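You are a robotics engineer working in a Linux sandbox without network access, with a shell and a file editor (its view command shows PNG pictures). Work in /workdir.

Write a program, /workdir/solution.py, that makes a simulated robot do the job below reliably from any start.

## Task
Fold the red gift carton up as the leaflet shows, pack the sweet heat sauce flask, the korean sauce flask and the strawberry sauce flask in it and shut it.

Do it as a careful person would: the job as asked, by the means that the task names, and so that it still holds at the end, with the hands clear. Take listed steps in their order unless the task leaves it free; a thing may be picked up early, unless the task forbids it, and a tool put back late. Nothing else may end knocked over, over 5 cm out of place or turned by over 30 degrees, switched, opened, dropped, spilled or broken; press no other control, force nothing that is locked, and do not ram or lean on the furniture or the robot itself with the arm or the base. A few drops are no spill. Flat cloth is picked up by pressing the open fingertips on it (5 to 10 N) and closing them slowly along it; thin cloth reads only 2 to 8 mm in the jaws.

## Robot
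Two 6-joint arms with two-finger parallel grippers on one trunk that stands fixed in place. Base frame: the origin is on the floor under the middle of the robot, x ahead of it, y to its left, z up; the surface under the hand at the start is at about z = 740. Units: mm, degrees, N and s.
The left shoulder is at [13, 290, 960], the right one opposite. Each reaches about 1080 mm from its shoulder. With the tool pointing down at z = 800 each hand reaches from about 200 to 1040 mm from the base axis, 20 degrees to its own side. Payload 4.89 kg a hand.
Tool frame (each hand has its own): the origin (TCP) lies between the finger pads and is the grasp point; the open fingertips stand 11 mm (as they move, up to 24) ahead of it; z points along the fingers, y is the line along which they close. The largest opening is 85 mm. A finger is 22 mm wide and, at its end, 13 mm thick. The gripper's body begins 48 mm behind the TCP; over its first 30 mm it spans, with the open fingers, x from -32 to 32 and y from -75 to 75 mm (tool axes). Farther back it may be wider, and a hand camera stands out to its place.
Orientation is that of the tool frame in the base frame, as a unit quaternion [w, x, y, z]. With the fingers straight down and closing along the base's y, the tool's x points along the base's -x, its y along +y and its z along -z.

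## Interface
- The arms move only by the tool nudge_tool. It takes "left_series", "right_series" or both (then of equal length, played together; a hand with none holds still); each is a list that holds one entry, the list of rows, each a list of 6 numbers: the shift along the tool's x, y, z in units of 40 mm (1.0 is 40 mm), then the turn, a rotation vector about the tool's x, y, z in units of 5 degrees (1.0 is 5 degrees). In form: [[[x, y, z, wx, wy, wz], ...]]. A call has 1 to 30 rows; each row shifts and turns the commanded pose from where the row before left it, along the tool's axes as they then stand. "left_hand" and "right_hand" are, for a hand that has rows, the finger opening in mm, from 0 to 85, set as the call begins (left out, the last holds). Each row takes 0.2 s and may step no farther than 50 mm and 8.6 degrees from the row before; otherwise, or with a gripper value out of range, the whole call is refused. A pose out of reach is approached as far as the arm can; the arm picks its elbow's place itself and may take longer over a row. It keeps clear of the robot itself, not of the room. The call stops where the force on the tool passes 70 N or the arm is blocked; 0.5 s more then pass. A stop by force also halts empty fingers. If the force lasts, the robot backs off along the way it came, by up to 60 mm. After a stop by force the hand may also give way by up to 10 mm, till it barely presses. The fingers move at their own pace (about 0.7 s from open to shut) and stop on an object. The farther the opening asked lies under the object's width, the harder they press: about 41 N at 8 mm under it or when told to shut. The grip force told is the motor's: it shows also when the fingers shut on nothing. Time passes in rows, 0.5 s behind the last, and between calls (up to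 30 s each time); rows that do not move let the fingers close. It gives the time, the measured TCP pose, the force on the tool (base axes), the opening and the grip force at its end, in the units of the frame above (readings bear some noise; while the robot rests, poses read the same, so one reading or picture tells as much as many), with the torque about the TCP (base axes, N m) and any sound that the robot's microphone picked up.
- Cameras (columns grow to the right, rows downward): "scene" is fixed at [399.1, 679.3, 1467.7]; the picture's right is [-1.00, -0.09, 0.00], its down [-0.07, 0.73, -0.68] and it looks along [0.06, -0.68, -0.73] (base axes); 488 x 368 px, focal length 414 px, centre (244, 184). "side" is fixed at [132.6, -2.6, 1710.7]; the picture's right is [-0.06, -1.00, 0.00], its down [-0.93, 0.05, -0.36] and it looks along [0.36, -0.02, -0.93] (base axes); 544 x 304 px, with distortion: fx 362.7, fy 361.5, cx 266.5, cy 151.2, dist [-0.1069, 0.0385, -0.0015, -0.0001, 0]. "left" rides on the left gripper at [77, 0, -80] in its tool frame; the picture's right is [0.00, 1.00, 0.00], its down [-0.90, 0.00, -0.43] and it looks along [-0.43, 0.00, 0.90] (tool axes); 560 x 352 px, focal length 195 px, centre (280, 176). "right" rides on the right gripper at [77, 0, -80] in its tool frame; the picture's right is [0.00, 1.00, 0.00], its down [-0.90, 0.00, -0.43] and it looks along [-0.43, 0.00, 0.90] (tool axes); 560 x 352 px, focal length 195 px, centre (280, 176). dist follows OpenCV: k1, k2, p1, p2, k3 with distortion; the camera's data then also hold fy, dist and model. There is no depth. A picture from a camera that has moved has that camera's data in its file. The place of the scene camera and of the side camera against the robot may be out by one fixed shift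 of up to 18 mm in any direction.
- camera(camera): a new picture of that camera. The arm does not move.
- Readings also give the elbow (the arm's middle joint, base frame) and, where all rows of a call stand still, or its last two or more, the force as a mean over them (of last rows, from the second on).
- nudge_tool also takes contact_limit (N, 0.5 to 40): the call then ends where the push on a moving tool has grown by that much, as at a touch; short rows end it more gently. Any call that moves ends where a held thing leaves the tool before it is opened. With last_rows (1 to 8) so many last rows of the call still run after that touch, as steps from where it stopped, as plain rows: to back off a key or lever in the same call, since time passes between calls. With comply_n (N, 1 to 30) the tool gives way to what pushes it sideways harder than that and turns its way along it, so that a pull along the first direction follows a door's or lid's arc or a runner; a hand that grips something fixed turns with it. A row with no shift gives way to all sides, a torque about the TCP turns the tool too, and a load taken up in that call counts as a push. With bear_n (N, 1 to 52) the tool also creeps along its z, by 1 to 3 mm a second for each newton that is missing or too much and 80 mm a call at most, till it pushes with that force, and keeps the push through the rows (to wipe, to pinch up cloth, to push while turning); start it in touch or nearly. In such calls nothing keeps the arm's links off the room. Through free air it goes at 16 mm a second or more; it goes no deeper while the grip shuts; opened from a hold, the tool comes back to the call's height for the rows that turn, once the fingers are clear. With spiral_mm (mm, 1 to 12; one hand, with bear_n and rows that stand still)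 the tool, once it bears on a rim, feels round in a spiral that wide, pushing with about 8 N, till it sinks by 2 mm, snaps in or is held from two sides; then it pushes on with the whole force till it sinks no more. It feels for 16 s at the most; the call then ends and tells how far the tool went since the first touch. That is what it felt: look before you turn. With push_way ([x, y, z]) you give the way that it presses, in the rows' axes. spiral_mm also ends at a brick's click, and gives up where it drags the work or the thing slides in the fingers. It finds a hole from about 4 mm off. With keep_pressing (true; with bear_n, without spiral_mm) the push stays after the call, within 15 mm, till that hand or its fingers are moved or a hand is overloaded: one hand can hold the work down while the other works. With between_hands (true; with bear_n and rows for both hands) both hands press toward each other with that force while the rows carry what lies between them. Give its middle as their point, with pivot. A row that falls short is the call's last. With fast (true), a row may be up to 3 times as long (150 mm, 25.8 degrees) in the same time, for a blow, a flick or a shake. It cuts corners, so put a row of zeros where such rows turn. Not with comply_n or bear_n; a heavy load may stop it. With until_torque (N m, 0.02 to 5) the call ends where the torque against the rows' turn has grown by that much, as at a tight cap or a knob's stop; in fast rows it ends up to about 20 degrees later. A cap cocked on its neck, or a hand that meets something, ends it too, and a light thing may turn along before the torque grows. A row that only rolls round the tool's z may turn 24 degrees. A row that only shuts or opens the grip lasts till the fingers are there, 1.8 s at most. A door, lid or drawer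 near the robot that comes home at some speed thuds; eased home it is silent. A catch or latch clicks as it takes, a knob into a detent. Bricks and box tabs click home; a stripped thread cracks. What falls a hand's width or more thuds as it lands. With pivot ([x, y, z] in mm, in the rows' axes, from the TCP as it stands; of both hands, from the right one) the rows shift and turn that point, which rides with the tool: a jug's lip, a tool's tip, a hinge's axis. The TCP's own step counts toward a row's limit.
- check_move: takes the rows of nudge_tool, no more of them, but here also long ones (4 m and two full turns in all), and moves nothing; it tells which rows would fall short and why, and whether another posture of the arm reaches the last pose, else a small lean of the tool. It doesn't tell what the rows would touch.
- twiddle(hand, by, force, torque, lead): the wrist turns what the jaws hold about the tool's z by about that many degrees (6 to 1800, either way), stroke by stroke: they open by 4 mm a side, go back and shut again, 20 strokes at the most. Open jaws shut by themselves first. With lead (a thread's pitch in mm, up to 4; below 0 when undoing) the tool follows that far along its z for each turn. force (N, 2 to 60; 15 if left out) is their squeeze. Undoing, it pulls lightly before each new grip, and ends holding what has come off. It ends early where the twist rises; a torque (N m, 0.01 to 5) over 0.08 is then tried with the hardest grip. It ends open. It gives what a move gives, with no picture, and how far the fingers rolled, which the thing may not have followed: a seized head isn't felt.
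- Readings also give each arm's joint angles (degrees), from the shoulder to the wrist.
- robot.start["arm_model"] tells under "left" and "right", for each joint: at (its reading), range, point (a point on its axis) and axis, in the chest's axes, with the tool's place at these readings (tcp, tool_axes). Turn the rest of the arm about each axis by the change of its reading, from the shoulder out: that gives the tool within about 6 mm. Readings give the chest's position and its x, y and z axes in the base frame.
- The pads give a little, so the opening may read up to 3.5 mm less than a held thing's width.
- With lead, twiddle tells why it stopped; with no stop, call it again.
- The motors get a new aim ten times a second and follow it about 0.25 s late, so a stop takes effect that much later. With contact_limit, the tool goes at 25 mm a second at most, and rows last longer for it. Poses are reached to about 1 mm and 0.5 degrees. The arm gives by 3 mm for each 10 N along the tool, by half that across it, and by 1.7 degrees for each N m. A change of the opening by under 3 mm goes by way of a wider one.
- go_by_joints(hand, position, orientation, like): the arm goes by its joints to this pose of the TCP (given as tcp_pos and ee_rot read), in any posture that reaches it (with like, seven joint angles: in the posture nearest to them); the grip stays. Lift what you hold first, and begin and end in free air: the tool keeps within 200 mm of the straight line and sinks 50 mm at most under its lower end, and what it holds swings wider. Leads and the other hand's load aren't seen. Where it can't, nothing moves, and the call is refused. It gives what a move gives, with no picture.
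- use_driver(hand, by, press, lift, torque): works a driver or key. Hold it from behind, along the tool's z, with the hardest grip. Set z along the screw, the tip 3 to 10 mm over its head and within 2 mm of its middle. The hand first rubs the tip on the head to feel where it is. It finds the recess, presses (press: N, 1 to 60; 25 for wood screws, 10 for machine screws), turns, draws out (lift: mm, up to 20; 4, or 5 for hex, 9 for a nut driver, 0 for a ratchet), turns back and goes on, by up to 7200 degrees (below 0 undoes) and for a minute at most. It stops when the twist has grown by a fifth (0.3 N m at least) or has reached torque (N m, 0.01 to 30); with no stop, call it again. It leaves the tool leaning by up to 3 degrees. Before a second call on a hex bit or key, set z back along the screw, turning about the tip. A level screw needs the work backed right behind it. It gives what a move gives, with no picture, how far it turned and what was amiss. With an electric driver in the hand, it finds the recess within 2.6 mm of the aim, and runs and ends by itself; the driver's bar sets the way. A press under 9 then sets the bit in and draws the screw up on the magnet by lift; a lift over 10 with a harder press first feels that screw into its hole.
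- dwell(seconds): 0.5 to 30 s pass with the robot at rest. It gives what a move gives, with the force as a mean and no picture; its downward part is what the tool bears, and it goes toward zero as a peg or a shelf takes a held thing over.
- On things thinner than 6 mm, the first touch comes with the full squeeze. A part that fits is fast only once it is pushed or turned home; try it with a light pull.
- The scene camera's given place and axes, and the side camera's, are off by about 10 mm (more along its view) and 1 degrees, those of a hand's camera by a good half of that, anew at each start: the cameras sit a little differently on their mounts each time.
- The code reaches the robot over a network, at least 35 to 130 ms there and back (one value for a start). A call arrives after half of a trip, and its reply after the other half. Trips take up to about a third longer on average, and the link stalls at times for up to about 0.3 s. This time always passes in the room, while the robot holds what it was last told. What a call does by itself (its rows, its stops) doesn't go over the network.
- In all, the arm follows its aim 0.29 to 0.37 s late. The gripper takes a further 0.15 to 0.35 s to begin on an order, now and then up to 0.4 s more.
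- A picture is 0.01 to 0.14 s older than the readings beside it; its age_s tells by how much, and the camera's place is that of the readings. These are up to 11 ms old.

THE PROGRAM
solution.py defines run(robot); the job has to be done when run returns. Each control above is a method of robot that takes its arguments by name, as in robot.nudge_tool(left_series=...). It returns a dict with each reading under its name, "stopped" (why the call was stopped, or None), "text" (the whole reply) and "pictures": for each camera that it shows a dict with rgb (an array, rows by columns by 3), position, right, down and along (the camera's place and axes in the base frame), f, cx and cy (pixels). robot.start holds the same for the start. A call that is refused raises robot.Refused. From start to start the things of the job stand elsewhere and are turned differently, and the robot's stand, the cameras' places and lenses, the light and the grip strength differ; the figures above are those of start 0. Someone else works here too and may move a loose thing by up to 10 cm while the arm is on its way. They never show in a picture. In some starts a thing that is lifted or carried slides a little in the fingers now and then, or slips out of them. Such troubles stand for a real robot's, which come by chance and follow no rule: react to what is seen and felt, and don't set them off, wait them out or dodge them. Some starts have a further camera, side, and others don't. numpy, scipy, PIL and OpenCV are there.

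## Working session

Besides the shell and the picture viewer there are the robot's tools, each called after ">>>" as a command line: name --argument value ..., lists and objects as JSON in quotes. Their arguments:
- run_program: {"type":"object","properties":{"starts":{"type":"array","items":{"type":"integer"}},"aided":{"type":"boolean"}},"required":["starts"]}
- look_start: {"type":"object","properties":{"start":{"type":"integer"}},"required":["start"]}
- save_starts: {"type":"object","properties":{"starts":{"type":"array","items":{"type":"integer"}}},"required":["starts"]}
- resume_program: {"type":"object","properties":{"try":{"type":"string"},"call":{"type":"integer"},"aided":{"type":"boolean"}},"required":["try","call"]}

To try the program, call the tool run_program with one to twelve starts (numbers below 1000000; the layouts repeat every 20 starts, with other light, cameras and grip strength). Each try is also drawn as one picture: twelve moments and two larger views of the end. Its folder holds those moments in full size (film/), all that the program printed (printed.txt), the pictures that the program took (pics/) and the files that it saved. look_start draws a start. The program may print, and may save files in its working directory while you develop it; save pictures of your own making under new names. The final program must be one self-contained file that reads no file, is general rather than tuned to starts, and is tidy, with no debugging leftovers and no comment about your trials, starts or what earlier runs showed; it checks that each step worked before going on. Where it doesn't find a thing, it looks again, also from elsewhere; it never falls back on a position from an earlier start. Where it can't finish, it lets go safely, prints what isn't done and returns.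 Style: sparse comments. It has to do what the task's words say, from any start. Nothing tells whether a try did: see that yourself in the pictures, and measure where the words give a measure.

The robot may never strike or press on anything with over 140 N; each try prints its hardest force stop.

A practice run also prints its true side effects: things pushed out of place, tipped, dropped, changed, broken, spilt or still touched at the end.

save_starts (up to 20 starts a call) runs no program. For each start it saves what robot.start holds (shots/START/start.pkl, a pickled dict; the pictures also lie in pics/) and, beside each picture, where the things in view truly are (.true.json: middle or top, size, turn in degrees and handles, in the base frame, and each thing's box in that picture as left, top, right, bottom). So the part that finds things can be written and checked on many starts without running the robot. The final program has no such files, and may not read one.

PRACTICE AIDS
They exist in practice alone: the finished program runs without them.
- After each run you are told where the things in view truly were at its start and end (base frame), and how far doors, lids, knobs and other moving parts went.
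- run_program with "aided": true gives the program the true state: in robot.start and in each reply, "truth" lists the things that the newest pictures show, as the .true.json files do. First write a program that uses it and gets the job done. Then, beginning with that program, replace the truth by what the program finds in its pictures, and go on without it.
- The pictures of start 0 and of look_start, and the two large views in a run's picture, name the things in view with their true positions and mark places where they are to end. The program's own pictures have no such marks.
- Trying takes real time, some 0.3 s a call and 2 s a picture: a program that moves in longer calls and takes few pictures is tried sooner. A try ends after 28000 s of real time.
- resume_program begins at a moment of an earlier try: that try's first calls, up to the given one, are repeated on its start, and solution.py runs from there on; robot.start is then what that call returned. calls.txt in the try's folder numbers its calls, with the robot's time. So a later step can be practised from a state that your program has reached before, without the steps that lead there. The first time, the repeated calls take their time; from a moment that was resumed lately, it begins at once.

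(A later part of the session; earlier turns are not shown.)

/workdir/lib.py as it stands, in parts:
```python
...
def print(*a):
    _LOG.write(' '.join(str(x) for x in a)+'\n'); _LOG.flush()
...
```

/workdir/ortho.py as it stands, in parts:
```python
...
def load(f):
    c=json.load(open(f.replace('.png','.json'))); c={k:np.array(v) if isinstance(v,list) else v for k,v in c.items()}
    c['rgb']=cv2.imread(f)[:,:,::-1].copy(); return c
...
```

```bash
cd /workdir; cat eyes.py; cat dev.py; cat mock.py; cat lg.sh
```

```text
def arc(x, y, r, a, b):
    return [(x + r * cos(t), y + r * sin(t)) for t in np.linspace(a, b, 7)]


def whole(half):
    return half + [(-x, y) for x, y in half[::-1]]


def blank():
    """The flat carton's panels: name, parent, a point of the crease, the way the panel runs from it, outline."""
    panels = [('floor', None, (0, 0), (0, 1), whole([(83.3, -51.5), (83.3, 51.5)])),
              ('front', 'floor', (0, -51.5), (0, -1), whole(arc(0, -122.5, 11, 90, 0) + [(80, -122.5), (80, -51.5)])),
              ('back', 'floor', (0, 51.5), (0, 1), whole([(80, 51.5), (80, 122.5)])),
              ('lid', 'back', (0, 122.5), (0, 1), whole([(72, 122.5), (72, 222.2)])),
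              ('flap', 'lid', (0, 222.2), (0, 1), whole([(66.5, 222.2)] + arc(46.5, 267, 20, 0, 90)))]
    ear = [(80, 54), (127, 54), (127, 105), (101, 120.5), (80, 120.5)]
    wing = [(72, 124), (85, 128), (100, 137), (115, 149.5), (134, 168), (134, 193), (72, 215)]
    for s, side in HAND.items():
        for name, parent, x, outline in (
                ('front ear', 'front', 80, [(u, -v) for u, v in ear]), ('back ear', 'back', 80, ear), ('wing', 'lid', 72, wing),
                ('outer', 'floor', 83.3, [(83.3, -52.5), (154.1, -52.5), (154.1, 52.5), (83.3, 52.5)]),
                ('top', side + ' outer', 154.1, [(154.1, -49), (161.1, -49), (161.1, 49), (154.1, 49)]),
                ('inner', side + ' top', 161.1, [(161.1, -48.7), (229.5, -46), (229.5, 46), (161.1, 48.7)])):
            panels.append((side + ' ' + name, parent, (s * x, 0), (s, 0), [(s * u, v) for u, v in outline]))
    return panels


class Shape:
    """The carton's state is x, y, yaw and then the angle of each crease."""

    def __init__(self):
        names, parents, points, ways, outlines = zip(*blank())
        self.index = {name: k + 2 for k, name in enumerate(names) if k}
        self.parents = [name and names.index(name) for name in parents]
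        self.points = np.c_[points, np.full(len(names), 1.5)]
        self.hinges = np.cross(np.c_[ways, np.zeros(len(names))], EZ)
        self.carries = np.eye(len(names))
        rim = []
        for k, outline in enumerate(outlines):
            if k:
                self.carries[k] += self.carries[self.parents[k]]
            corners = np.c_[outline, np.full(len(outline), 1.5)]
            ahead = np.roll(corners, -1, 0)
            sense = np.sign(np.cross(corners, ahead)[:, 2].sum())
            for a, b in zip(corners, ahead):
                n = max(1, round(np.linalg.norm(b - a) / 5))
                rim += [np.r_[a + (b - a) * i / n, unit(b - a), sense * np.cross(unit(b - a), EZ), k, i] for i in range(n)]
        rim = np.array(rim)
        self.rim, self.along, self.out = rim[:, :3], rim[:, 3:6], rim[:, 6:9]
        self.panel, self.straight = rim[:, 9].astype(int), rim[:, 10] > 0

    def fold(self, q):
        """Each panel's turn and shift from the flat blank to the base frame."""
        turns = Rot.from_rotvec(self.hinges * np.radians(q[2:, None])).as_matrix()
        A, b = [turn(EZ, q[2])], [vec(q[0], q[1], TABLE)]
        for k, j in list(enumerate(self.parents))[1:]:
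            b.append(b[j] + A[j] @ (self.points[k] - turns[k] @ self.points[k]))
            A.append(A[j] @ turns[k])
        return np.array(A), np.array(b)

    def inside(self, q, inset=5):
        A, b = self.fold(q)
        return (each(A[self.panel], self.rim - self.out * inset) + b[self.panel])[self.straight]


def each(A, v):
    return np.einsum('nij,nj->ni', A, v)


def sample(image, uv):
    uv = (uv - 0.5).astype(np.float32)
    return cv2.remap(image, uv[..., 0], uv[..., 1], cv2.INTER_LINEAR, borderValue=0)


def morph(mask, how, size):
    return cv2.morphologyEx(mask.astype(np.uint8), how, np.ones((size, size), np.uint8)) > 0


class View:
    """A hand camera's picture. mount corrects the camera's given place and axes, wood is the table's hue in it."""

    def __init__(self, s, picture, mount, wood):
        self.s, self.picture, self.mount = s, picture, mount
        self.f, self.middle = picture['f'], vec(picture['cx'], picture['cy'])
        self.rgb = cv2.GaussianBlur(picture['rgb'].astype(np.float32), (0, 0), 0.6)
        self.size = self.rgb.shape[1::-1]
        self.tint = tint = -np.diff(np.log(self.rgb + 6), axis=2) - np.float32(wood)
        self.red = morph(tint[..., 0] > 0.36, cv2.MORPH_OPEN, 2)
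        self.wood = (abs(tint[..., 0] - 0.04) < 0.14) & (abs(tint[..., 1] - 0.03) < 0.13) & (self.rgb[..., 0] > 40)
        dark = (self.rgb[..., 0] < 48) & ~self.red
        self.open = morph(np.pad(~morph(dark, cv2.MORPH_OPEN, 6)[1:-1, 1:-1], 1), cv2.MORPH_ERODE, 11)
        self.contrast = self.rgb[..., 0] - self.rgb[..., 1] * np.exp(wood[0] + 0.1)

    def place(self):
        axes = np.array([self.picture[k] for k in ('right', 'down', 'along')], float)
        return self.picture['position'] + self.mount[:3] @ axes, Rot.from_rotvec(np.radians(-self.mount[3:])).as_matrix() @ axes

    def pixels(self, points):
        """Where points lie in the picture, and in the camera's own frame."""
        origin, axes = self.place()
        c = (points - origin) @ axes.T
        return self.middle + self.f * c[..., :2] / np.maximum(c[..., 2:], 1), c

    def lookup(self, image, points):
        uv, c = self.pixels(points)
        u, v = np.moveaxis(np.floor(uv).astype(int), -1, 0)
        seen = (c[..., 2] > 10) & (u >= 0) & (u < self.size[0]) & (v >= 0) & (v < self.size[1])
        return image[v * seen, u * seen] * seen

    def cast(self, uv, height):
        origin, axes = self.place()
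        rays = np.c_[(uv - self.middle) / self.f, np.ones(len(uv))] @ axes
        return origin + rays * (TABLE + height - origin[2]) / rays[:, 2:]


Fit = namedtuple('Fit', 'q doubt share score')


class Eyes:
    """Fits the folded carton's outline to the edges of the red in the hand cameras' pictures."""

    def __init__(self):
        self.shape = Shape()
        self.mounts = np.zeros((2, 6))
        self.wood = {s: vec(0.2, 0.24) for s in HAND}

    def view(self, s, picture):
        return View(s, picture, self.mounts[int(s > 0)], self.wood[s])

    def learn_wood(self, views, q):
        """Takes the table's hue in each camera from round the flat blank."""
        around = self.shape.inside(q, -25)
        for s in HAND:
            tints = [view.tint[tuple(view.pixels(around)[0][view.lookup(view.open & ~view.red, around)].astype(int).T[::-1])]
                     for view in views if view.s == s]
            if sum(map(len, tints)) > 20:
                self.wood[s] = self.wood[s] + np.median(np.concatenate(tints), axis=0)
        return [self.view(view.s, view.picture) for view in views]

    def outline(self, view, A, b):
        """The carton's faces as the camera sees them: their rims' points and pixels, and the area that they cover."""
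        shape = self.shape
        facing = np.sign(((view.place()[0] - b) * A[:, :, 2]).sum(1) - 1.5)
        P = each(A[shape.panel], shape.rim + np.outer(facing[shape.panel] * 1.5, EZ)) + b[shape.panel]
        uv, c = view.pixels(P)
        cover = np.zeros(view.size[::-1], np.uint8)
        for k in range(len(A)):
            corners = uv[(shape.panel == k) & (c[:, 2] > 12)]
            if len(corners) > 2:
                cv2.fillPoly(cover, [np.round((corners - 0.5) * 8).astype(np.int32)], 1, shift=3)
        return P, uv, c, cover

    def edges(self, view, q, span):
        """For points of the outline: how far the red's edge lies off, its slopes by state and mount, its spread."""
        shape = self.shape
        A, b = shape.fold(q)
        P, uv, c, cover = self.outline(view, A, b)
        along, out = (view.pixels(P + each(A[shape.panel], d) * 0.5)[0] - uv for d in (shape.along, shape.out))
        n = along[:, ::-1] * (1, -1) / (np.linalg.norm(along, axis=1, keepdims=True) + 1e-9)
        n *= np.sign((n * out).sum(1, keepdims=True))
        scale = view.f / np.maximum(c[:, 2], 1)
        probes = uv[:, None] + n[:, None] * np.stack([scale * 0 + 2, scale + 3, 3 * scale + 4], 1)[..., None]
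        use = shape.straight & (c[:, 2] > 25) & (abs(uv - view.middle) < view.middle - 4).all(1)
        use &= (sample(cover, probes) == 0).all(1) & (sample(cover, (uv - 3 * n)[None])[0] > 0)
        use &= sample(view.open.astype(np.uint8), uv[None])[0] > 0
        if not use.any():
            return np.zeros(0), np.zeros((0, len(q) + 6)), np.zeros(0)
        P, uv, c, n, scale, panel = P[use], uv[use], c[use], n[use], scale[use], shape.panel[use]

        far = int(min(60, span * scale.max() + 2))
        t = np.arange(-far - 4, far + 5)
        line = uv[:, None] + n[:, None] * t[:, None]
        red, level, clear = (sample(image.astype(np.float32), line) for image in (view.red, view.contrast, view.open))
        step = sum(red[:, 4 - i:len(t) - 4 - i] - red[:, 4 + i:len(t) - 4 + i] for i in (1, 2, 3, 4)) / 4
        step *= (clear[:, 4:-4] > 0.5) & (abs(t[4:-4]) <= span * scale[:, None] + 2)
        best = np.argmax(step - 0.2 * abs(t[4:-4]) / far, 1)
        rows = np.arange(len(uv))[:, None]
        near = best[:, None] + np.arange(1, 8)
        drop = np.maximum(level[rows, near - 1] - level[rows, near + 1], 0) ** 2 + 1e-6
        off = np.where(step[rows[:, 0], best] > 0.6, (drop * t[near]).sum(1) / drop.sum(1), np.inf)

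        by_camera = scale[:, None] * np.c_[n, -(n * c[:, :2]).sum(1) / c[:, 2]]
        by_place = by_camera @ view.place()[1]
        axes, points = each(A, shape.hinges), each(A, shape.points) + b
        axes[0] = EZ
        by_crease = (np.cross(axes, P[:, None] - points) * by_place[:, None]).sum(2) * shape.carries[panel]
        slopes = np.c_[by_place[:, :2], np.radians(by_crease), -by_camera, np.radians(np.cross(by_camera, c))]
        return off, slopes, np.hypot(0.6, 0.5 * scale)

    def fit(self, views, guess, doubt, calibrate=False):
        """The likeliest state near guess; with calibrate, the cameras' mounts are fitted along."""
        q, size = guess.copy(), len(guess)
        prior = np.r_[doubt, np.tile((6, 6, 6, 0.7, 0.7, 0.7), 2) if calibrate else np.full(12, 1e-4)] ** -2.0
        for span in (16, 11, 7, 4.5, 3, 2, 1.5, 1.5):
            H, g = np.diag(prior), prior * np.r_[guess - q, -self.mounts.ravel() * calibrate]
            hits = total = 0
            for view in views:
                off, slopes, spread = self.edges(view, q, span)
                hits, total = hits + np.sum(abs(off) < 3.5 * spread), total + len(off)
                found = np.isfinite(off)
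                off, slopes, spread = off[found], slopes[found], spread[found]
                w = 1 / (1 + (off / spread / span) ** 2) ** 2 / (2.5 * spread) ** 2
                part = np.r_[:size, size + 6 * (view.s > 0) + np.arange(6)]
                H[np.ix_(part, part)] += slopes.T @ (slopes * w[:, None])
                g[part] += slopes.T @ (w * off)
            change = np.linalg.solve(H, g)
            q += change[:size]
            self.mounts += change[size:].reshape(2, 6) * calibrate
        return Fit(q, np.sqrt(np.diag(np.linalg.inv(H)))[:size], hits / (total + 5), 2 * hits - total)

    def favour(self, views, q, other):
        """By how many pixels the red's area speaks for the state other rather than for q."""
        votes = 0
        for view in views:
            a, b = (self.outline(view, *self.shape.fold(state))[3] > 0 for state in (q, other))
            votes += np.where(view.red == b, 1, -1)[morph(a != b, cv2.MORPH_ERODE, 3) & view.open].sum()
        return votes

    def search(self, views, q, far, yaws, pitch):
        """The place within far of the state's own where most of the carton falls on red."""
        ticks = np.arange(-far, far + 1, pitch)
        shifts = np.stack(np.meshgrid(ticks, ticks, [0]), -1).reshape(-1, 1, 3)
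        best = -np.inf, q
        for yaw in yaws:
            turned = q + np.eye(len(q))[2] * yaw
            points = self.shape.inside(turned)[::7] + shifts
            score = sum(view.lookup(view.red * 1 - view.wood, points).sum(1) for view in views)
            if score.max() > best[0]:
                turned[:2] += shifts[score.argmax(), 0, :2]
                best = score.max(), turned
        return best[1]


import pickle,sys,time as _time
_LOG=open('log.txt','w')
np.set_printoptions(precision=1,suppress=True,linewidth=250)
def log(*a):
    _LOG.write(' '.join(('%.1f'%x if isinstance(x,float) else str(x)) for x in a)+'\n'); _LOG.flush()
_NAMES={'front':'front wall','back':'back wall','lid':'lid','flap':'tuck flap'}
for _h in HAND.values():
    for _a,_b in {'front ear':'front ear','back ear':'back ear','wing':'lid wing','outer':'outer wall','top':'wall top','inner':'inner wall'}.items(): _NAMES[_h+' '+_a]=_h+' '+_b
_SHORT={k:''.join(w[0] for w in k.split()) if ' ' in k else k[:2] for k in _NAMES}
def _who(skip=('play','go','shift','grip','look','confirm','approach','travel','picture','take','_who','keep_hold','press','hold_down','<listcomp>','<genexpr>')):
    f=sys._getframe(1); o=[]
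    while f:
        n=f.f_code.co_name
        if n in skip and not o: last=n
        elif n not in('run','_run'):
            return '%s:%d'%(n,f.f_lineno), last
        else: return n,''
        f=f.f_back
class Count:
    def __init__(s,robot): s.r=robot; s.n=0; s.start=robot.start; s.Refused=robot.Refused
    def __getattr__(s,k):
        def f(**a):
            s.n+=1; return getattr(s.r,k)(**a)
        return f
_Job=Job
class Job(_Job):
    def __init__(s,robot):
        super().__init__(Count(robot)); s.T={}; s.fresh=set(); s.note(robot.start); s.npic=0
    def note(s,r):
        for t in r.get('truth') or []: k=t['name'].replace('red gift carton ',''); s.T[k]=t; s.fresh.add(k)
    def take(s,r):
        super().take(r); s.note(r); t=r.get('text','')
        if r.get('stopped') and 'changed by as much' not in r['stopped']: log('   STOP',r['stopped'][:130])
        for l in t.split('\n'):
            if any(w in l for w in('short','sound','click','heard','thud')): log('   TXT',l[:160])
        return r
    def play(s,ways,*a,**k):
        r=super().play(ways,*a,**k); w=_who()
        for h in ways:
            o=[x for x in HAND if x not in ways and np.linalg.norm(s.felt(x))>3]
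            log('  %s %s'%w,HAND[h][0],s.tip(h),'F',s.felt(h),'g',s.opening(h),*(['other',s.felt(o[0])] if o else []))
        return r
    def picture(s,h):
        v=super().picture(h); p=dict(v.picture); p['rgb']=cv2.imencode('.jpg',p['rgb'],[cv2.IMWRITE_JPEG_QUALITY,97,cv2.IMWRITE_JPEG_SAMPLING_FACTOR,cv2.IMWRITE_JPEG_SAMPLING_FACTOR_444])[1]
        with open('snaps.pkl','ab') as f: pickle.dump(dict(tag=_who()[0],cam=HAND[h],n=s.robot.n,pic=p,truth=s.now.get('truth'),known={k:v.get('now') for k,v in s.T.items()},q=s.q.copy(),doubt=s.doubt.copy(),drift=s.drift.copy(),mounts=s.eyes.mounts.copy(),wood=dict(s.eyes.wood),now={k:v for k,v in s.now.items() if k not in('pictures','truth','text','arm_model')}),f)
        s.npic+=1
        return v
    def look(s,*a,**k):
        s.fresh=set(); q0=s.q.copy(); share=super().look(*a,**k); c=s.T.get('red gift carton'); o=''
        for n,j in s.index.items():
            t=s.T[_NAMES[n]]['now'] if _NAMES[n] in s.fresh else None
            if abs(s.q[j])>3.5 or (t and abs(t)>3.5): o+=' %s=%d'%(_SHORT[n],round(s.q[j]))+('' if t is None or abs(t-s.q[j])<3.5 else '(%d)'%round(t))
        e=''
        if c and 'red gift carton' in s.fresh: e='err %s %.1f%s'%(s.C.T@vec(*(s.q[:2]-c['centre'][:2]),0)*1,s.q[2]-c['yaw'],' tilt%d'%c['tilt'] if c['tilt'] else ''); e=e.replace('  0. ]',']').replace(' 0. ]',']')
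        log('LOOK',_who()[0],'p%d t%d'%(s.npic-2,s.now['time']),'%.2f'%share,s.q[:3],'moved %.0f'%Table.apart(q0[:3],s.q[:3]),e,'|'+o)
        return share
    def survey(s):
        super().survey(); t=s.table; B=t.goal(False,vec(515,250,-86)); A=t.goal(True,B)
        log('SURVEY',s.q[:3],'front',t.front,'back',t.back,'A',A,t.cramp(A,True),'B',B,t.cramp(B,False),s.eyes.mounts.ravel())
    def calibrate(s):
        super().calibrate(); log('CALIB',s.q[:3],s.eyes.mounts.ravel())
        if SHORT:
            s.bring(True); log('CRAMP',s.table.cramp(s.q[:3],True))
            for n in FLASKS:
                for f in s.seek(n): break
            raise Failed('short')
    def drag(s,goal,flat): log('DRAG',s.q[:3],'->',goal); super().drag(goal,flat)
    def let_go(s): log('FAILED',sys.exc_info()[1]); super().let_go()
_find=find_flask
def find_flask(view,name,*a):
    r=_find(view,name,*a); t=_J[0].T.get(name+' sauce flask')
    log('FLASK',name,_who(('find_flask',))[0],r and (r[0][:2],round(r[1])),t and (t['centre'],t['yaw'],t['tilt'])); return r
_J=[]; _init=Job.__init__
def _i(s,r): _J[:]=[s]; _init(s,r)
Job.__init__=_i
SHORT=0
"""kinematic stand-in for the robot: catches code errors, refusals and near collisions"""
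import numpy as np,sys,pickle,kin,os,json,glob
from scipy.spatial.transform import Rotation as Rot
H={-1:'left',1:'right'}
class Refused(Exception): pass
class Mock:
    Refused=Refused
    def __init__(s,n):
        s.start=pickle.load(open(f'/workdir/shots/{n}/start.pkl','rb')); s.t=0; s.calls=0; s.w={}; s.pics=0
        s.T={t['name']:t for f in glob.glob(f'/workdir/shots/{n}/pics/*.true.json') for t in json.load(open(f))['things']}
        s.start['truth']=list(s.T.values())
        s.P={h:(np.array(s.start[H[h]+'_tcp_pos']),Rot.from_quat(np.roll(s.start[H[h]+'_ee_rot'],-1)).as_matrix()) for h in H}
        s.g={h:85. for h in H}; s.f={h:np.zeros(3) for h in H}; s.K={h:kin.ik(h,*s.P[h]) for h in H}; s.step=None
    def frames(s):
        f=sys._getframe(); o=[]
        while f:
            if 'solution' in f.f_code.co_filename: o.append(f)
            f=f.f_back
        return o[::-1]
    def job(s): return [f.f_locals['self'] for f in s.frames() if 'self' in f.f_locals and hasattr(f.f_locals['self'],'O')] or [f.f_locals['s'] for f in s.frames() if hasattr(f.f_locals.get('s'),'O')]
    def reply(s,text=''):
        r=dict(time=s.t,stopped=None,text=text,pictures={})
        for h in H:
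            p,M=s.P[h]; r.update({H[h]+'_tcp_pos':list(p),H[h]+'_ee_rot':list(np.roll(Rot.from_matrix(M).as_quat(),1)),H[h]+'_force':list(s.f[h]),H[h]+'_finger_gap':s.g[h],H[h]+'_joint angles':[0]*7,H[h]+'_grip_force':0})
        return r
    def note(s,k,v,t,at):
        if k not in s.w or v<s.w[k][0]: s.w[k]=(v,t,at)
    def flush(s):
        lim=dict(tip=3,reach=15,own=70,wrist=33,low=10,q7=6,sing=18,q4=3,arms=33,jump=-25,deep=-2790)
        o='  '.join('%s %d %s@%d,%d,%d'%(k,v,t,*at) for k,(v,t,at) in s.w.items() if v<lim[k]); s.w={}
        if o: print('  %5.0f %-22s'%(s.t,s.step),o)
    def nudge_tool(s,left_series=None,right_series=None,left_hand=None,right_hand=None,**o):
        names=[f.f_code.co_name for f in s.frames()]; name='.'.join([n for n in names[1:] if n not in('play','go','<lambda>','f','<module>')][:3])
        if name!=s.step: s.flush(); s.step=name
        S={h:v[0] for h,v in((-1,left_series),(1,right_series)) if v}; n={len(v) for v in S.values()}; assert len(n)==1; n=n.pop(); assert 1<=n<=30
        for h,g in((-1,left_hand),(1,right_hand)):
            if g is not None: assert 0<=g<=85 and h in S; s.g[h]=max(g,50 if 'pack' in names and g==0 else 0)
        J=s.job()[0]
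        for h in S:
            p,M=s.P[h]; s.P[h]=(p-M@(M.T@s.f[h]*np.array([.15,.15,.3])),M); s.f[h]=np.zeros(3)
        for i in range(n):
            for h in S:
                r=np.array(S[h][i]); assert np.isfinite(r).all() and np.linalg.norm(r[:3])*40<=50 and np.linalg.norm(r[3:])*5<=8.6,(name,r)
                p,M=s.P[h]; s.P[h]=(p+M@r[:3]*40,M@Rot.from_rotvec(np.radians(r[3:]*5)).as_matrix())
                old=s.K[h]['q']; k=s.K[h]=kin.ik(h,*s.P[h]); t=H[h][0]; at=J.C.T@(s.P[h][0]-J.O)
                s.note('reach',817-k['D'],t,at); a=kin.own(k); s.note('own',a[0],t+a[1],at); a=kin.low(k); s.note('low',a[0],t+a[1],at); a=kin.wrist(k); s.note('wrist',a[0],t+a[1],at)
                p,M=s.P[h]; g=s.g[h]; s.note('tip',p[2]-740+M[2,2]*(np.sqrt(57.5**2-(g/2-5.7)**2)-33.1)-11*abs(M[2,0])-(g/2+13)*abs(M[2,1]),t,at)
                s.note('q7',175-abs(k['q'][5]),t,at); s.note('sing',90-abs(k['q'][4]-90),t,at); a=kin.deep(k); s.note('deep',-a[0],t+a[1],at); s.note('q4',164-k['q'][2],t,at); s.note('jump',-abs(k['q']-old).max(),t,at)
            if i%2==(n-1)%2: s.note('arms',*kin.apart(s.K[-1],s.K[1]),at)
        if 'bear_n' in o:
            for h in S:
                p,M=s.P[h]; s.f[h]=-M@np.array(o.get('push_way',[0,0,1.]))*o['bear_n']
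        s.t+=n*.2+.7; s.calls+=1
        return s.reply('click' if 'latch' in names and s.g[list(S)[0]]<12 else '')
    def go_by_joints(s,**a): s.t+=1; return s.reply()
    def dwell(s,seconds): s.t+=seconds; return s.reply()
    def camera(s,camera):
        s.pics+=1; r=s.reply(); r['pictures']={camera:s.start['pictures'][camera]}; return r
STUB="""
_B=Job
class Job(_B):
    def survey(s):
        m=s.robot; c=m.T['red gift carton']; V=[s.eyes.view(h,m.start['pictures'][HAND[h]]) for h in HAND]
        s.q[:3]=*c['centre'][:2],c['yaw']; s.table=Table(s.eyes.learn_wood(V,s.q),s.eyes.shape,s.q)
        for x, z, roll in ((560, 1020, 0), (470, 1050, -25), (400, 1000, 20), (640, 1080, 25), (450, 1100, 0)):
            s.play({h: [(vec(x, 110 - h * 215, z), turn(EZ, h * roll) @ tool(-EX))] for h in HAND})
        s.eyes.fit=lambda v,q,*a,**k:Fit(q,q*0,.99,300)
    def picture(s,h): s.robot.pics+=1
    def press(s,h,f): s.pressing[h]=f
    def keep_hold(s,m): pass
    def on_card(s,h): return True
    def felt(s,h): return super().felt(h)+EZ*20*(__import__('sys')._getframe(1).f_code.co_name=='back_wall')
    def drag(s,g,f): print('   drag',s.q[:3].round(),g.round()); super().drag(g,f)
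    def bring(s,f):
        if POSES: s.q[:3]=POSES[not f]
        else: super().bring(f)
def find_flask(view,name,middle,far,top=21):
    t=MOCK.T[name+' sauce flask']; return (vec(*t['centre'][:2],761),t['yaw']) if far>50 else (vec(*middle[:2],top),0)
"""
if __name__=='__main__':
    os.chdir('/tmp'); src=open('/workdir/final.py').read()+STUB
    for n in sys.argv[1:]:
        n,_,poses=n.partition(':')
        print('start',n); m=Mock(int(n)); g=dict(MOCK=m,POSES=poses and eval(poses)); exec(compile(src,'solution.py','exec'),g); g['run'](m); m.flush(); print('  end',round(m.t),'s',m.calls,'calls',m.pics,'pictures')
#!/bin/bash
# lg.sh run pattern : compact log
cut -c1-260 $(ls -d /workdir/runs/*$1* | tail -1)/log.txt | sed 's/^LOOK //; s/ lfe=\(89\|90\) lbe=\(89\|90\)//; s/ [lr]o=\(89\|90\) [lr]t=93 [lr]i=86//g; s/ rfe=\(89\|90\) rbe=\(89\|90\)//; s/stopped in row //; s/; the commanded pose is now.*//; s/  */ /g; s/\[ /[/g'
```

```bash
cd /workdir; for s in 304 312; do ./lg.sh 049_start$s | tail -22; echo; done; python3 - <<'E'
import json,glob
for n in range(20):
    T={t['name']:t for f in glob.glob(f'shots/{n}/pics/*.true.json') for t in json.load(open(f))['things']}
    print(n,[(k[:6],[round(x) for x in t['centre'][:2]],round(t['yaw'])) for k,t in T.items() if 'flask' in k])
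E
cat kin.py
```

```text
 pick:1092 travel r [426.7 -217. 70.9] F [0.2 -0.3 -0.7] g 69.9
FLASK korean pick:1093 (array([350.9, -156.8]), 157) ([354.0, -149.0, 752.0], 152.0, 0)
 pick:1092 travel r [379.3 -194.8 103.5] F [0.2 -1.3 0.3] g 69.9
FLASK korean pick:1093 (array([356.5, -141.8]), 148) ([357.0, -141.0, 752.0], 148.0, 0)
 pick:1092 travel r [366.4 -189. 69.8] F [0. 0.4 -0.7] g 66.0
FLASK korean pick:1093 (array([356.8, -141.4]), 150) ([357.0, -141.0, 752.0], 148.0, 0)
 pick:1099 go r [364. -189.4 32.9] F [-0.1 -0.4 0.2] g 66.0
 pick:1100 go r [364.1 -188. 15.9] F [-0.3 -0.1 -0.2] g 66.0
 pick:1101 grip r [364.1 -188. 12.7] F [-0.1 -0.1 0.1] g 50.3
 stow:1110 play r [-0.9 -3.6 99.5] F [0. 0.2 -1. ] g 50.3
stow:1111 p87 t565 0.89 [528. 235.4 -87.8] moved 7 err [-0.3 1.1] 0.2 | fr=86 ba=84 li=-44
FLASK korean stow:1113 (array([519.5, 235.6]), 94) ([520.0, 235.0, 840.0], 92.0, 0)
 stow:1116 go r [0.9 -3. 61.9] F [-0.1 0.3 0. ] g 50.3
 stow:1117 go r [1.7 -3.3 32. ] F [0.5 -1.1 1.1] g 50.3
 stow:1119 go r [-0.6 -2.4 109. ] F [-0.9 0. -0.8] g 57.1
FLASK korean packed:1126 (array([528.3, 235.3]), 92) ([527.0, 234.0, 768.0], 91.0, 0)
 seek:1081 travel r [360.5 -141.4 192.2] F [0.2 0.2 -0.5] g 85.2
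FLASK strawberry seek:1082 (array([333.5, -286.2]), 182) ([330.0, -283.0, 752.0], -179.0, 0)
 TXT right hand out of reach, approached as far as the arm can: row 12 (row 12: joint 6 at its end (1 is at the shoulder); short by 5.0 mm and 5.0 degrees)
FAILED a hand cannot reach its place
 let_go:1276 play l [-257.8 -7.9 312.3] F [-0.4 0.2 -0.1] g 62.5
 let_go:1276 play r [508.7 -212.7 268. ] F [-0.3 0.2 -0.1] g 62.0

 packed:1125 go r [-25.3 -19.5 131. ] F [-1.3 0.7 0.3] g 85.1
FLASK sweet heat packed:1126 None ([485.0, 92.0, 748.0], -116.0, 0)
 seek:1081 travel r [360.6 -134.9 191.9] F [0.2 1.7 0.3] g 85.1
FLASK sweet heat seek:1082 (array([484. , 90.4]), 244) ([485.0, 92.0, 748.0], -116.0, 0)
 pick:1092 travel r [142.5 -42.4 68.4] F [-0.5 -0.3 -0.1] g 70.4
FLASK sweet heat pick:1093 (array([486.1, 90.9]), 244) ([485.0, 92.0, 748.0], -116.0, 0)
 pick:1099 go r [142.6 -42.1 31.7] F [0.1 0.7 0.1] g 70.4
 pick:1100 go r [142.8 -40.8 11.8] F [0.8 0.2 0.1] g 70.4
 pick:1101 grip r [142.8 -40.9 7.1] F [-0. -0.1 0. ] g 49.8
 stow:1110 play r [-0.7 -4.5 101. ] F [-0.5 0.4 -0.7] g 49.8
stow:1111 p90 t529 0.83 [523.5 234.3 -88.2] moved 0 err [0.8 2.5] -0.2 | fr=86 ba=86 li=-51
FLASK sweet heat stow:1113 (array([520.1, 238.9]), 272) ([519.0, 236.0, 842.0], -88.0, 0)
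 stow:1116 go r [3.8 -1.6 61.8] F [-0.1 -0.2 -0.4] g 49.8
 stow:1117 go r [3.7 -2.3 31.9] F [-0.1 0.2 -0.6] g 49.8
 stow:1119 go r [4.7 -2.8 109.9] F [0. 0.1 -1.3] g 57.1
FLASK sweet heat packed:1126 (array([525.9, 232.9]), 273) ([524.0, 231.0, 751.0], -88.0, 0)
 seek:1081 travel r [359.3 -136.8 191.5] F [0.2 0.5 0.5] g 85.3
FLASK korean seek:1082 (array([415. , -286.7]), 178) ([413.0, -286.0, 752.0], 178.0, 0)
 TXT right hand out of reach, approached as far as the arm can: row 12 (row 12: joint 6 at its end (1 is at the shoulder); short by 3.0 mm and 2.0 degrees)
FAILED a hand cannot reach its place
 let_go:1276 play l [-254.4 -41.1 309.2] F [-0.2 0.6 0.7] g 62.2
 let_go:1276 play r [513.4 -125.9 267.3] F [-0.6 -1.4 0.3] g 62.1

0 [('sweet ', [569, -274], 79), ('korean', [490, -254], 72), ('strawb', [410, -234], 78), ('cream ', [489, -257], 76)]
1 [('sweet ', [464, -120], 74), ('korean', [387, -93], 67), ('strawb', [309, -66], 73), ('cream ', [386, -95], 71)]
2 [('sweet ', [395, -262], -83), ('korean', [476, -256], -90), ('strawb', [558, -250], -84), ('cream ', [476, -253], -86)]
3 [('sweet ', [422, -279], -51), ('korean', [488, -230], -58), ('strawb', [554, -182], -52), ('cream ', [486, -228], -54)]
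4 [('sweet ', [334, -119], -178), ('korean', [332, -201], 175), ('strawb', [331, -283], -179)]
5 [('sweet ', [462, -314], 17), ('korean', [442, -235], 10), ('strawb', [422, -155], 16), ('cream ', [439, -235], 14)]
6 [('sweet ', [416, -50], -82), ('korean', [497, -43], -89), ('strawb', [579, -37], -83), ('cream ', [497, -41], -85)]
7 [('sweet ', [509, -207], 54), ('korean', [445, -155], 47), ('strawb', [381, -103], 53)]
8 [('sweet ', [503, -167], 75), ('korean', [425, -142], 68), ('strawb', [347, -116], 74), ('cream ', [424, -144], 72)]
9 [('sweet ', [468, -344], -28), ('korean', [510, -274], -35), ('strawb', [553, -204], -29)]
10 [('sweet ', [360, -201], -129), ('korean', [421, -256], -136), ('strawb', [482, -311], -130), ('cream ', [423, -254], -132)]
11 [('sweet ', [697, -207], 63), ('korean', [626, -166], 56), ('strawb', [555, -125], 62), ('cream ', [624, -168], 60)]
12 [('sweet ', [411, -204], -175), ('korean', [413, -286], 178), ('strawb', [416, -368], -176), ('cream ', [416, -286], -178)]
13 [('sweet ', [552, -7], 78), ('korean', [473, 14], 71), ('strawb', [393, 36], 77), ('cream ', [472, 12], 75)]
14 [('sweet ', [432, -52], -113), ('korean', [505, -88], -120), ('strawb', [579, -124], -114), ('cream ', [507, -85], -116)]
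15 [('sweet ', [573, -113], 175), ('korean', [561, -194], 168), ('strawb', [549, -275], 174), ('cream ', [564, -195], 172)]
16 [('sweet ', [518, -120], 124), ('korean', [448, -162], 117), ('strawb', [377, -205], 123), ('cream ', [449, -165], 121)]
17 [('sweet ', [526, -189], -136), ('korean', [580, -251], -143), ('strawb', [633, -313], -137), ('cream ', [582, -249], -139)]
18 [('sweet ', [484, -228], -56), ('korean', [554, -185], -63), ('strawb', [624, -142], -57), ('cream ', [552, -183], -59)]
19 [('sweet ', [646, -111], 97), ('korean', [565, -116], 90), ('strawb', [483, -122], 96), ('cream ', [565, -119], 94)]
import numpy as np
def ik(s,p,M):
    """joint angles and capsules of arm s for a TCP pose"""
    m=np.array([1,s,1.]); B=np.array([60,-420,959.8])
    p=p*m; z=M[:,2]*m; x=M[:,0]*m; y=M[:,1]*m
    W=p-242*z-B; h=np.hypot(*W[:2])
    q1=np.arctan2(W[1],W[0])-np.arcsin(min(1,132/h))
    r=np.array([np.cos(q1),np.sin(q1),0]); t=np.array([-r[1],r[0],0]); e=np.array([0,0,1.])
    d=-np.cross(t,z); q6=np.degrees(np.arccos(z@t)); d/=np.linalg.norm(d)
    w2=W-100*d; w1=w2-127*t; a,b=w1@r,w1[2]; D=np.hypot(a,b)
    c=(D*D-425**2-392**2)/(2*425*392); q4=np.arccos(np.clip(c,-1,1))
    q2=np.arctan2(a,b)-np.arctan2(392*np.sin(q4),425+392*np.cos(q4))
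    el=425*(np.sin(q2)*r+np.cos(q2)*e)
    q5=np.degrees(q2+q4-np.arctan2(-d[2],d@r)); q7=np.degrees(np.arctan2(np.cross(-d,x)@z,-d@x))
    T=p-B
    C=dict(base=(-200*e,20*e,62),sh=(38*t,158*t,60),upper=(138*t,138*t+el,50),elbow=(el+27*t,el+147*t,55),fore=(el+6*t,w1,38),
      w1=(w1-20*t,w1+120*t,40),w2=(w2-10*d,w2+110*d,40),w3=(W-20*z,W+90*z,40),body=(T-140*z,T-85*z,40),
      knuck=(T-55*z-38*y,T-55*z+38*y,22),cam=(T-96*z+78*x,T-96*z+78*x,24),box=(T-98*z-35*x,T-98*z-35*x,22))
    C={k:((u+B)*m,(v+B)*m,rr) for k,(u,v,rr) in C.items()}
    return dict(q=np.r_[np.degrees([q1,q2,q4]),q5,q6,q7],D=D,h=h,C=C)
def seg(a,b,c,d):
    u,v,w=b-a,d-c,a-c; A,Bb,Cc,D,E=u@u+1e-9,u@v,v@v+1e-9,u@w,v@w
    s=np.clip((Bb*E-Cc*D)/(A*Cc-Bb*Bb+1e-9),0,1); t=np.clip((Bb*s+E)/Cc,0,1); s=np.clip((Bb*t-D)/A,0,1)
    return np.linalg.norm(w+s*u-t*v)
FAR=('fore','w1','w2','w3','body','knuck','cam','box')
def apart(A,B):
    return min((seg(*A['C'][i][:2],*B['C'][j][:2])-A['C'][i][2]-B['C'][j][2]+25*('sh' in(i,j)),i+'-'+j) for i in FAR+('elbow','upper','sh') for j in FAR+('elbow','upper','sh'))
def own(A):
    return min((seg(*A['C'][i][:2],*A['C'][j][:2])-A['C'][i][2]-A['C'][j][2],i+'-'+j) for i in FAR[1:] for j in('base','sh','upper'))
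def wrist(A):
    return min((seg(*A['C'][i][:2],*A['C']['fore'][:2])-A['C'][i][2]-38,i+'-fore') for i in FAR[3:])
def low(A):
    return min((min(A['C'][i][0][2],A['C'][i][1][2])-A['C'][i][2]-740,i) for i in FAR)
def deep(A):
    return max((max(A['C'][i][0][0],A['C'][i][1][0])+A['C'][i][2],i) for i in FAR+('elbow',))
```

```bash
cd /workdir; ./lg.sh 049_start312 | grep -n "seek" | head -1;  ./lg.sh 049_start312 | awk '/seek/{f=1} f' | head -30; for r in runs/04[6-9]*; do echo $r $(grep -c "FLASK.*seek" $r/log.txt) $(grep -c "thud" $r/log.txt); done; ls runs/049_start312; cat runs/049_start312/printed.txt
```

```text
289: seek:1081 travel r [361.1 -136.5 189.5] F [0.4 -0.2 0.3] g 85.4
 seek:1081 travel r [361.1 -136.5 189.5] F [0.4 -0.2 0.3] g 85.4
FLASK sweet heat seek:1082 (array([412.7, -204.5]), 186) ([411.0, -204.0, 752.0], -175.0, 0)
 pick:1092 travel r [436.9 -126.1 71.5] F [0.7 0.6 -0.3] g 70.5
FLASK sweet heat pick:1093 (array([412.4, -204.3]), 186) ([411.0, -204.0, 752.0], -175.0, 0)
 pick:1099 go r [435.4 -126. 31.2] F [-0.3 -0.5 0.2] g 70.5
 pick:1100 go r [436.7 -127.2 16.9] F [0. 0.4 0.5] g 70.5
 pick:1101 grip r [436.7 -127.2 12.1] F [-0.1 0.1 0.2] g 50.0
 STOP 18 (right hand): the held thing left the tool
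 TXT heard: thud
 stow:1110 play r [1.3 -2.6 95.9] F [-0.1 0.2 -0.4] g 0.0
stow:1111 p84 t509 0.90 [523.3 234.3 -88.3] moved 3 err [0.7 2.3] -0.3 | fr=86 ba=86 li=-51
 stow:1119 go r [-0.1 -3.4 108.7] F [-0.2 -0.3 1. ] g 56.4
FLASK sweet heat packed:1126 None ([485.0, 92.0, 748.0], -116.0, 0)
 packed:1125 go r [-25.3 -19.5 131. ] F [-1.3 0.7 0.3] g 85.1
FLASK sweet heat packed:1126 None ([485.0, 92.0, 748.0], -116.0, 0)
 seek:1081 travel r [360.6 -134.9 191.9] F [0.2 1.7 0.3] g 85.1
FLASK sweet heat seek:1082 (array([484. , 90.4]), 244) ([485.0, 92.0, 748.0], -116.0, 0)
 pick:1092 travel r [142.5 -42.4 68.4] F [-0.5 -0.3 -0.1] g 70.4
FLASK sweet heat pick:1093 (array([486.1, 90.9]), 244) ([485.0, 92.0, 748.0], -116.0, 0)
 pick:1099 go r [142.6 -42.1 31.7] F [0.1 0.7 0.1] g 70.4
 pick:1100 go r [142.8 -40.8 11.8] F [0.8 0.2 0.1] g 70.4
 pick:1101 grip r [142.8 -40.9 7.1] F [-0. -0.1 0. ] g 49.8
 stow:1110 play r [-0.7 -4.5 101. ] F [-0.5 0.4 -0.7] g 49.8
stow:1111 p90 t529 0.83 [523.5 234.3 -88.2] moved 0 err [0.8 2.5] -0.2 | fr=86 ba=86 li=-51
FLASK sweet heat stow:1113 (array([520.1, 238.9]), 272) ([519.0, 236.0, 842.0], -88.0, 0)
 stow:1116 go r [3.8 -1.6 61.8] F [-0.1 -0.2 -0.4] g 49.8
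 stow:1117 go r [3.7 -2.3 31.9] F [-0.1 0.2 -0.6] g 49.8
 stow:1119 go r [4.7 -2.8 109.9] F [0. 0.1 -1.3] g 57.1
FLASK sweet heat packed:1126 (array([525.9, 232.9]), 273) ([524.0, 231.0, 751.0], -88.0, 0)
 seek:1081 travel r [359.3 -136.8 191.5] F [0.2 0.5 0.5] g 85.3
runs/046_start200 6 0
runs/046_start207 3 0
runs/046_start213 4 0
runs/046_start217 3 0
runs/047_start201 3 0
runs/047_start205 0 0
runs/047_start211 3 0
runs/047_start216 0 0
runs/048_start302 4 0
runs/048_start303 3 0
runs/048_start306 3 0
runs/048_start308 3 0
runs/049_start304 3 0
runs/049_start309 3 0
runs/049_start310 3 0
runs/049_start312 3 1
calls.txt
film
film.png
log.txt
pics
printed.txt
snaps.pkl
solution.py
Stopped: a hand cannot reach its place. Not done: pack the korean flask, pack the strawberry flask, fold the wings, fold the tuck flap, shut the lid.
```

```bash
cd /workdir; python3 - <<'E'
import json,glob
n=12
T={t['name']:t for f in glob.glob(f'shots/{n}/pics/*.true.json') for t in json.load(open(f))['things']}
for k,t in T.items():
    if 'carton' not in k: print(k,{a:b for a,b in t.items() if a not in('name','box')})
for n in range(20):
    T={t['name']:t for f in glob.glob(f'shots/{n}/pics/*.true.json') for t in json.load(open(f))['things']}
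    print(n,[(k,[round(x) for x in t['centre']],t.get('size')) for k,t in T.items() if 'flask' not in k and 'carton' not in k and 'centre' in t and 'cream' not in k])
E
grep -n "left the tool" runs/049_start312/calls.txt | tail -3; tail -22 runs/049_start312/calls.txt | cut -c1-250
```

```text
sweet heat sauce flask {'centre': [411.0, -204.0, 752.0], 'size': [98.0, 50.0, 17.0], 'yaw': -175.0, 'tilt': 0, 'foot_top_z': [744.0, 761.0]}
korean sauce flask {'centre': [413.0, -286.0, 752.0], 'size': [98.0, 50.0, 17.0], 'yaw': 178.0, 'tilt': 0, 'foot_top_z': [744.0, 761.0]}
strawberry sauce flask {'centre': [416.0, -368.0, 752.0], 'size': [98.0, 50.0, 17.0], 'yaw': -176.0, 'tilt': 0, 'foot_top_z': [744.0, 761.0]}
cream flask tray {'centre': [416.0, -286.0, 747.0], 'size': [160.0, 260.0, 14.0], 'yaw': -178.0, 'tilt': 0, 'foot_top_z': [740.0, 754.0]}
0 []
1 [('green napkin', [714, 691, 755], None)]
2 []
3 []
4 []
5 []
6 []
7 []
8 []
9 []
10 []
11 []
12 []
13 []
14 []
15 []
16 []
17 []
18 []
19 []
319 513.6 s nudge_tool
320 513.7 s camera
321 517.8 s nudge_tool
322 517.8 s camera
323 521.3 s nudge_tool
324 521.3 s camera
325 522.9 s nudge_tool
326 524.6 s nudge_tool
327 526.7 s nudge_tool
328 529.6 s nudge_tool
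329 529.6 s camera
330 529.7 s camera
331 531.2 s nudge_tool
332 533.1 s nudge_tool
333 535.8 s nudge_tool
334 535.9 s camera
335 540.0 s nudge_tool
336 540.1 s camera
337 544.0 s nudge_tool
338 547.1 s nudge_tool
339 551.0 s nudge_tool
340 554.9 s nudge_tool
```

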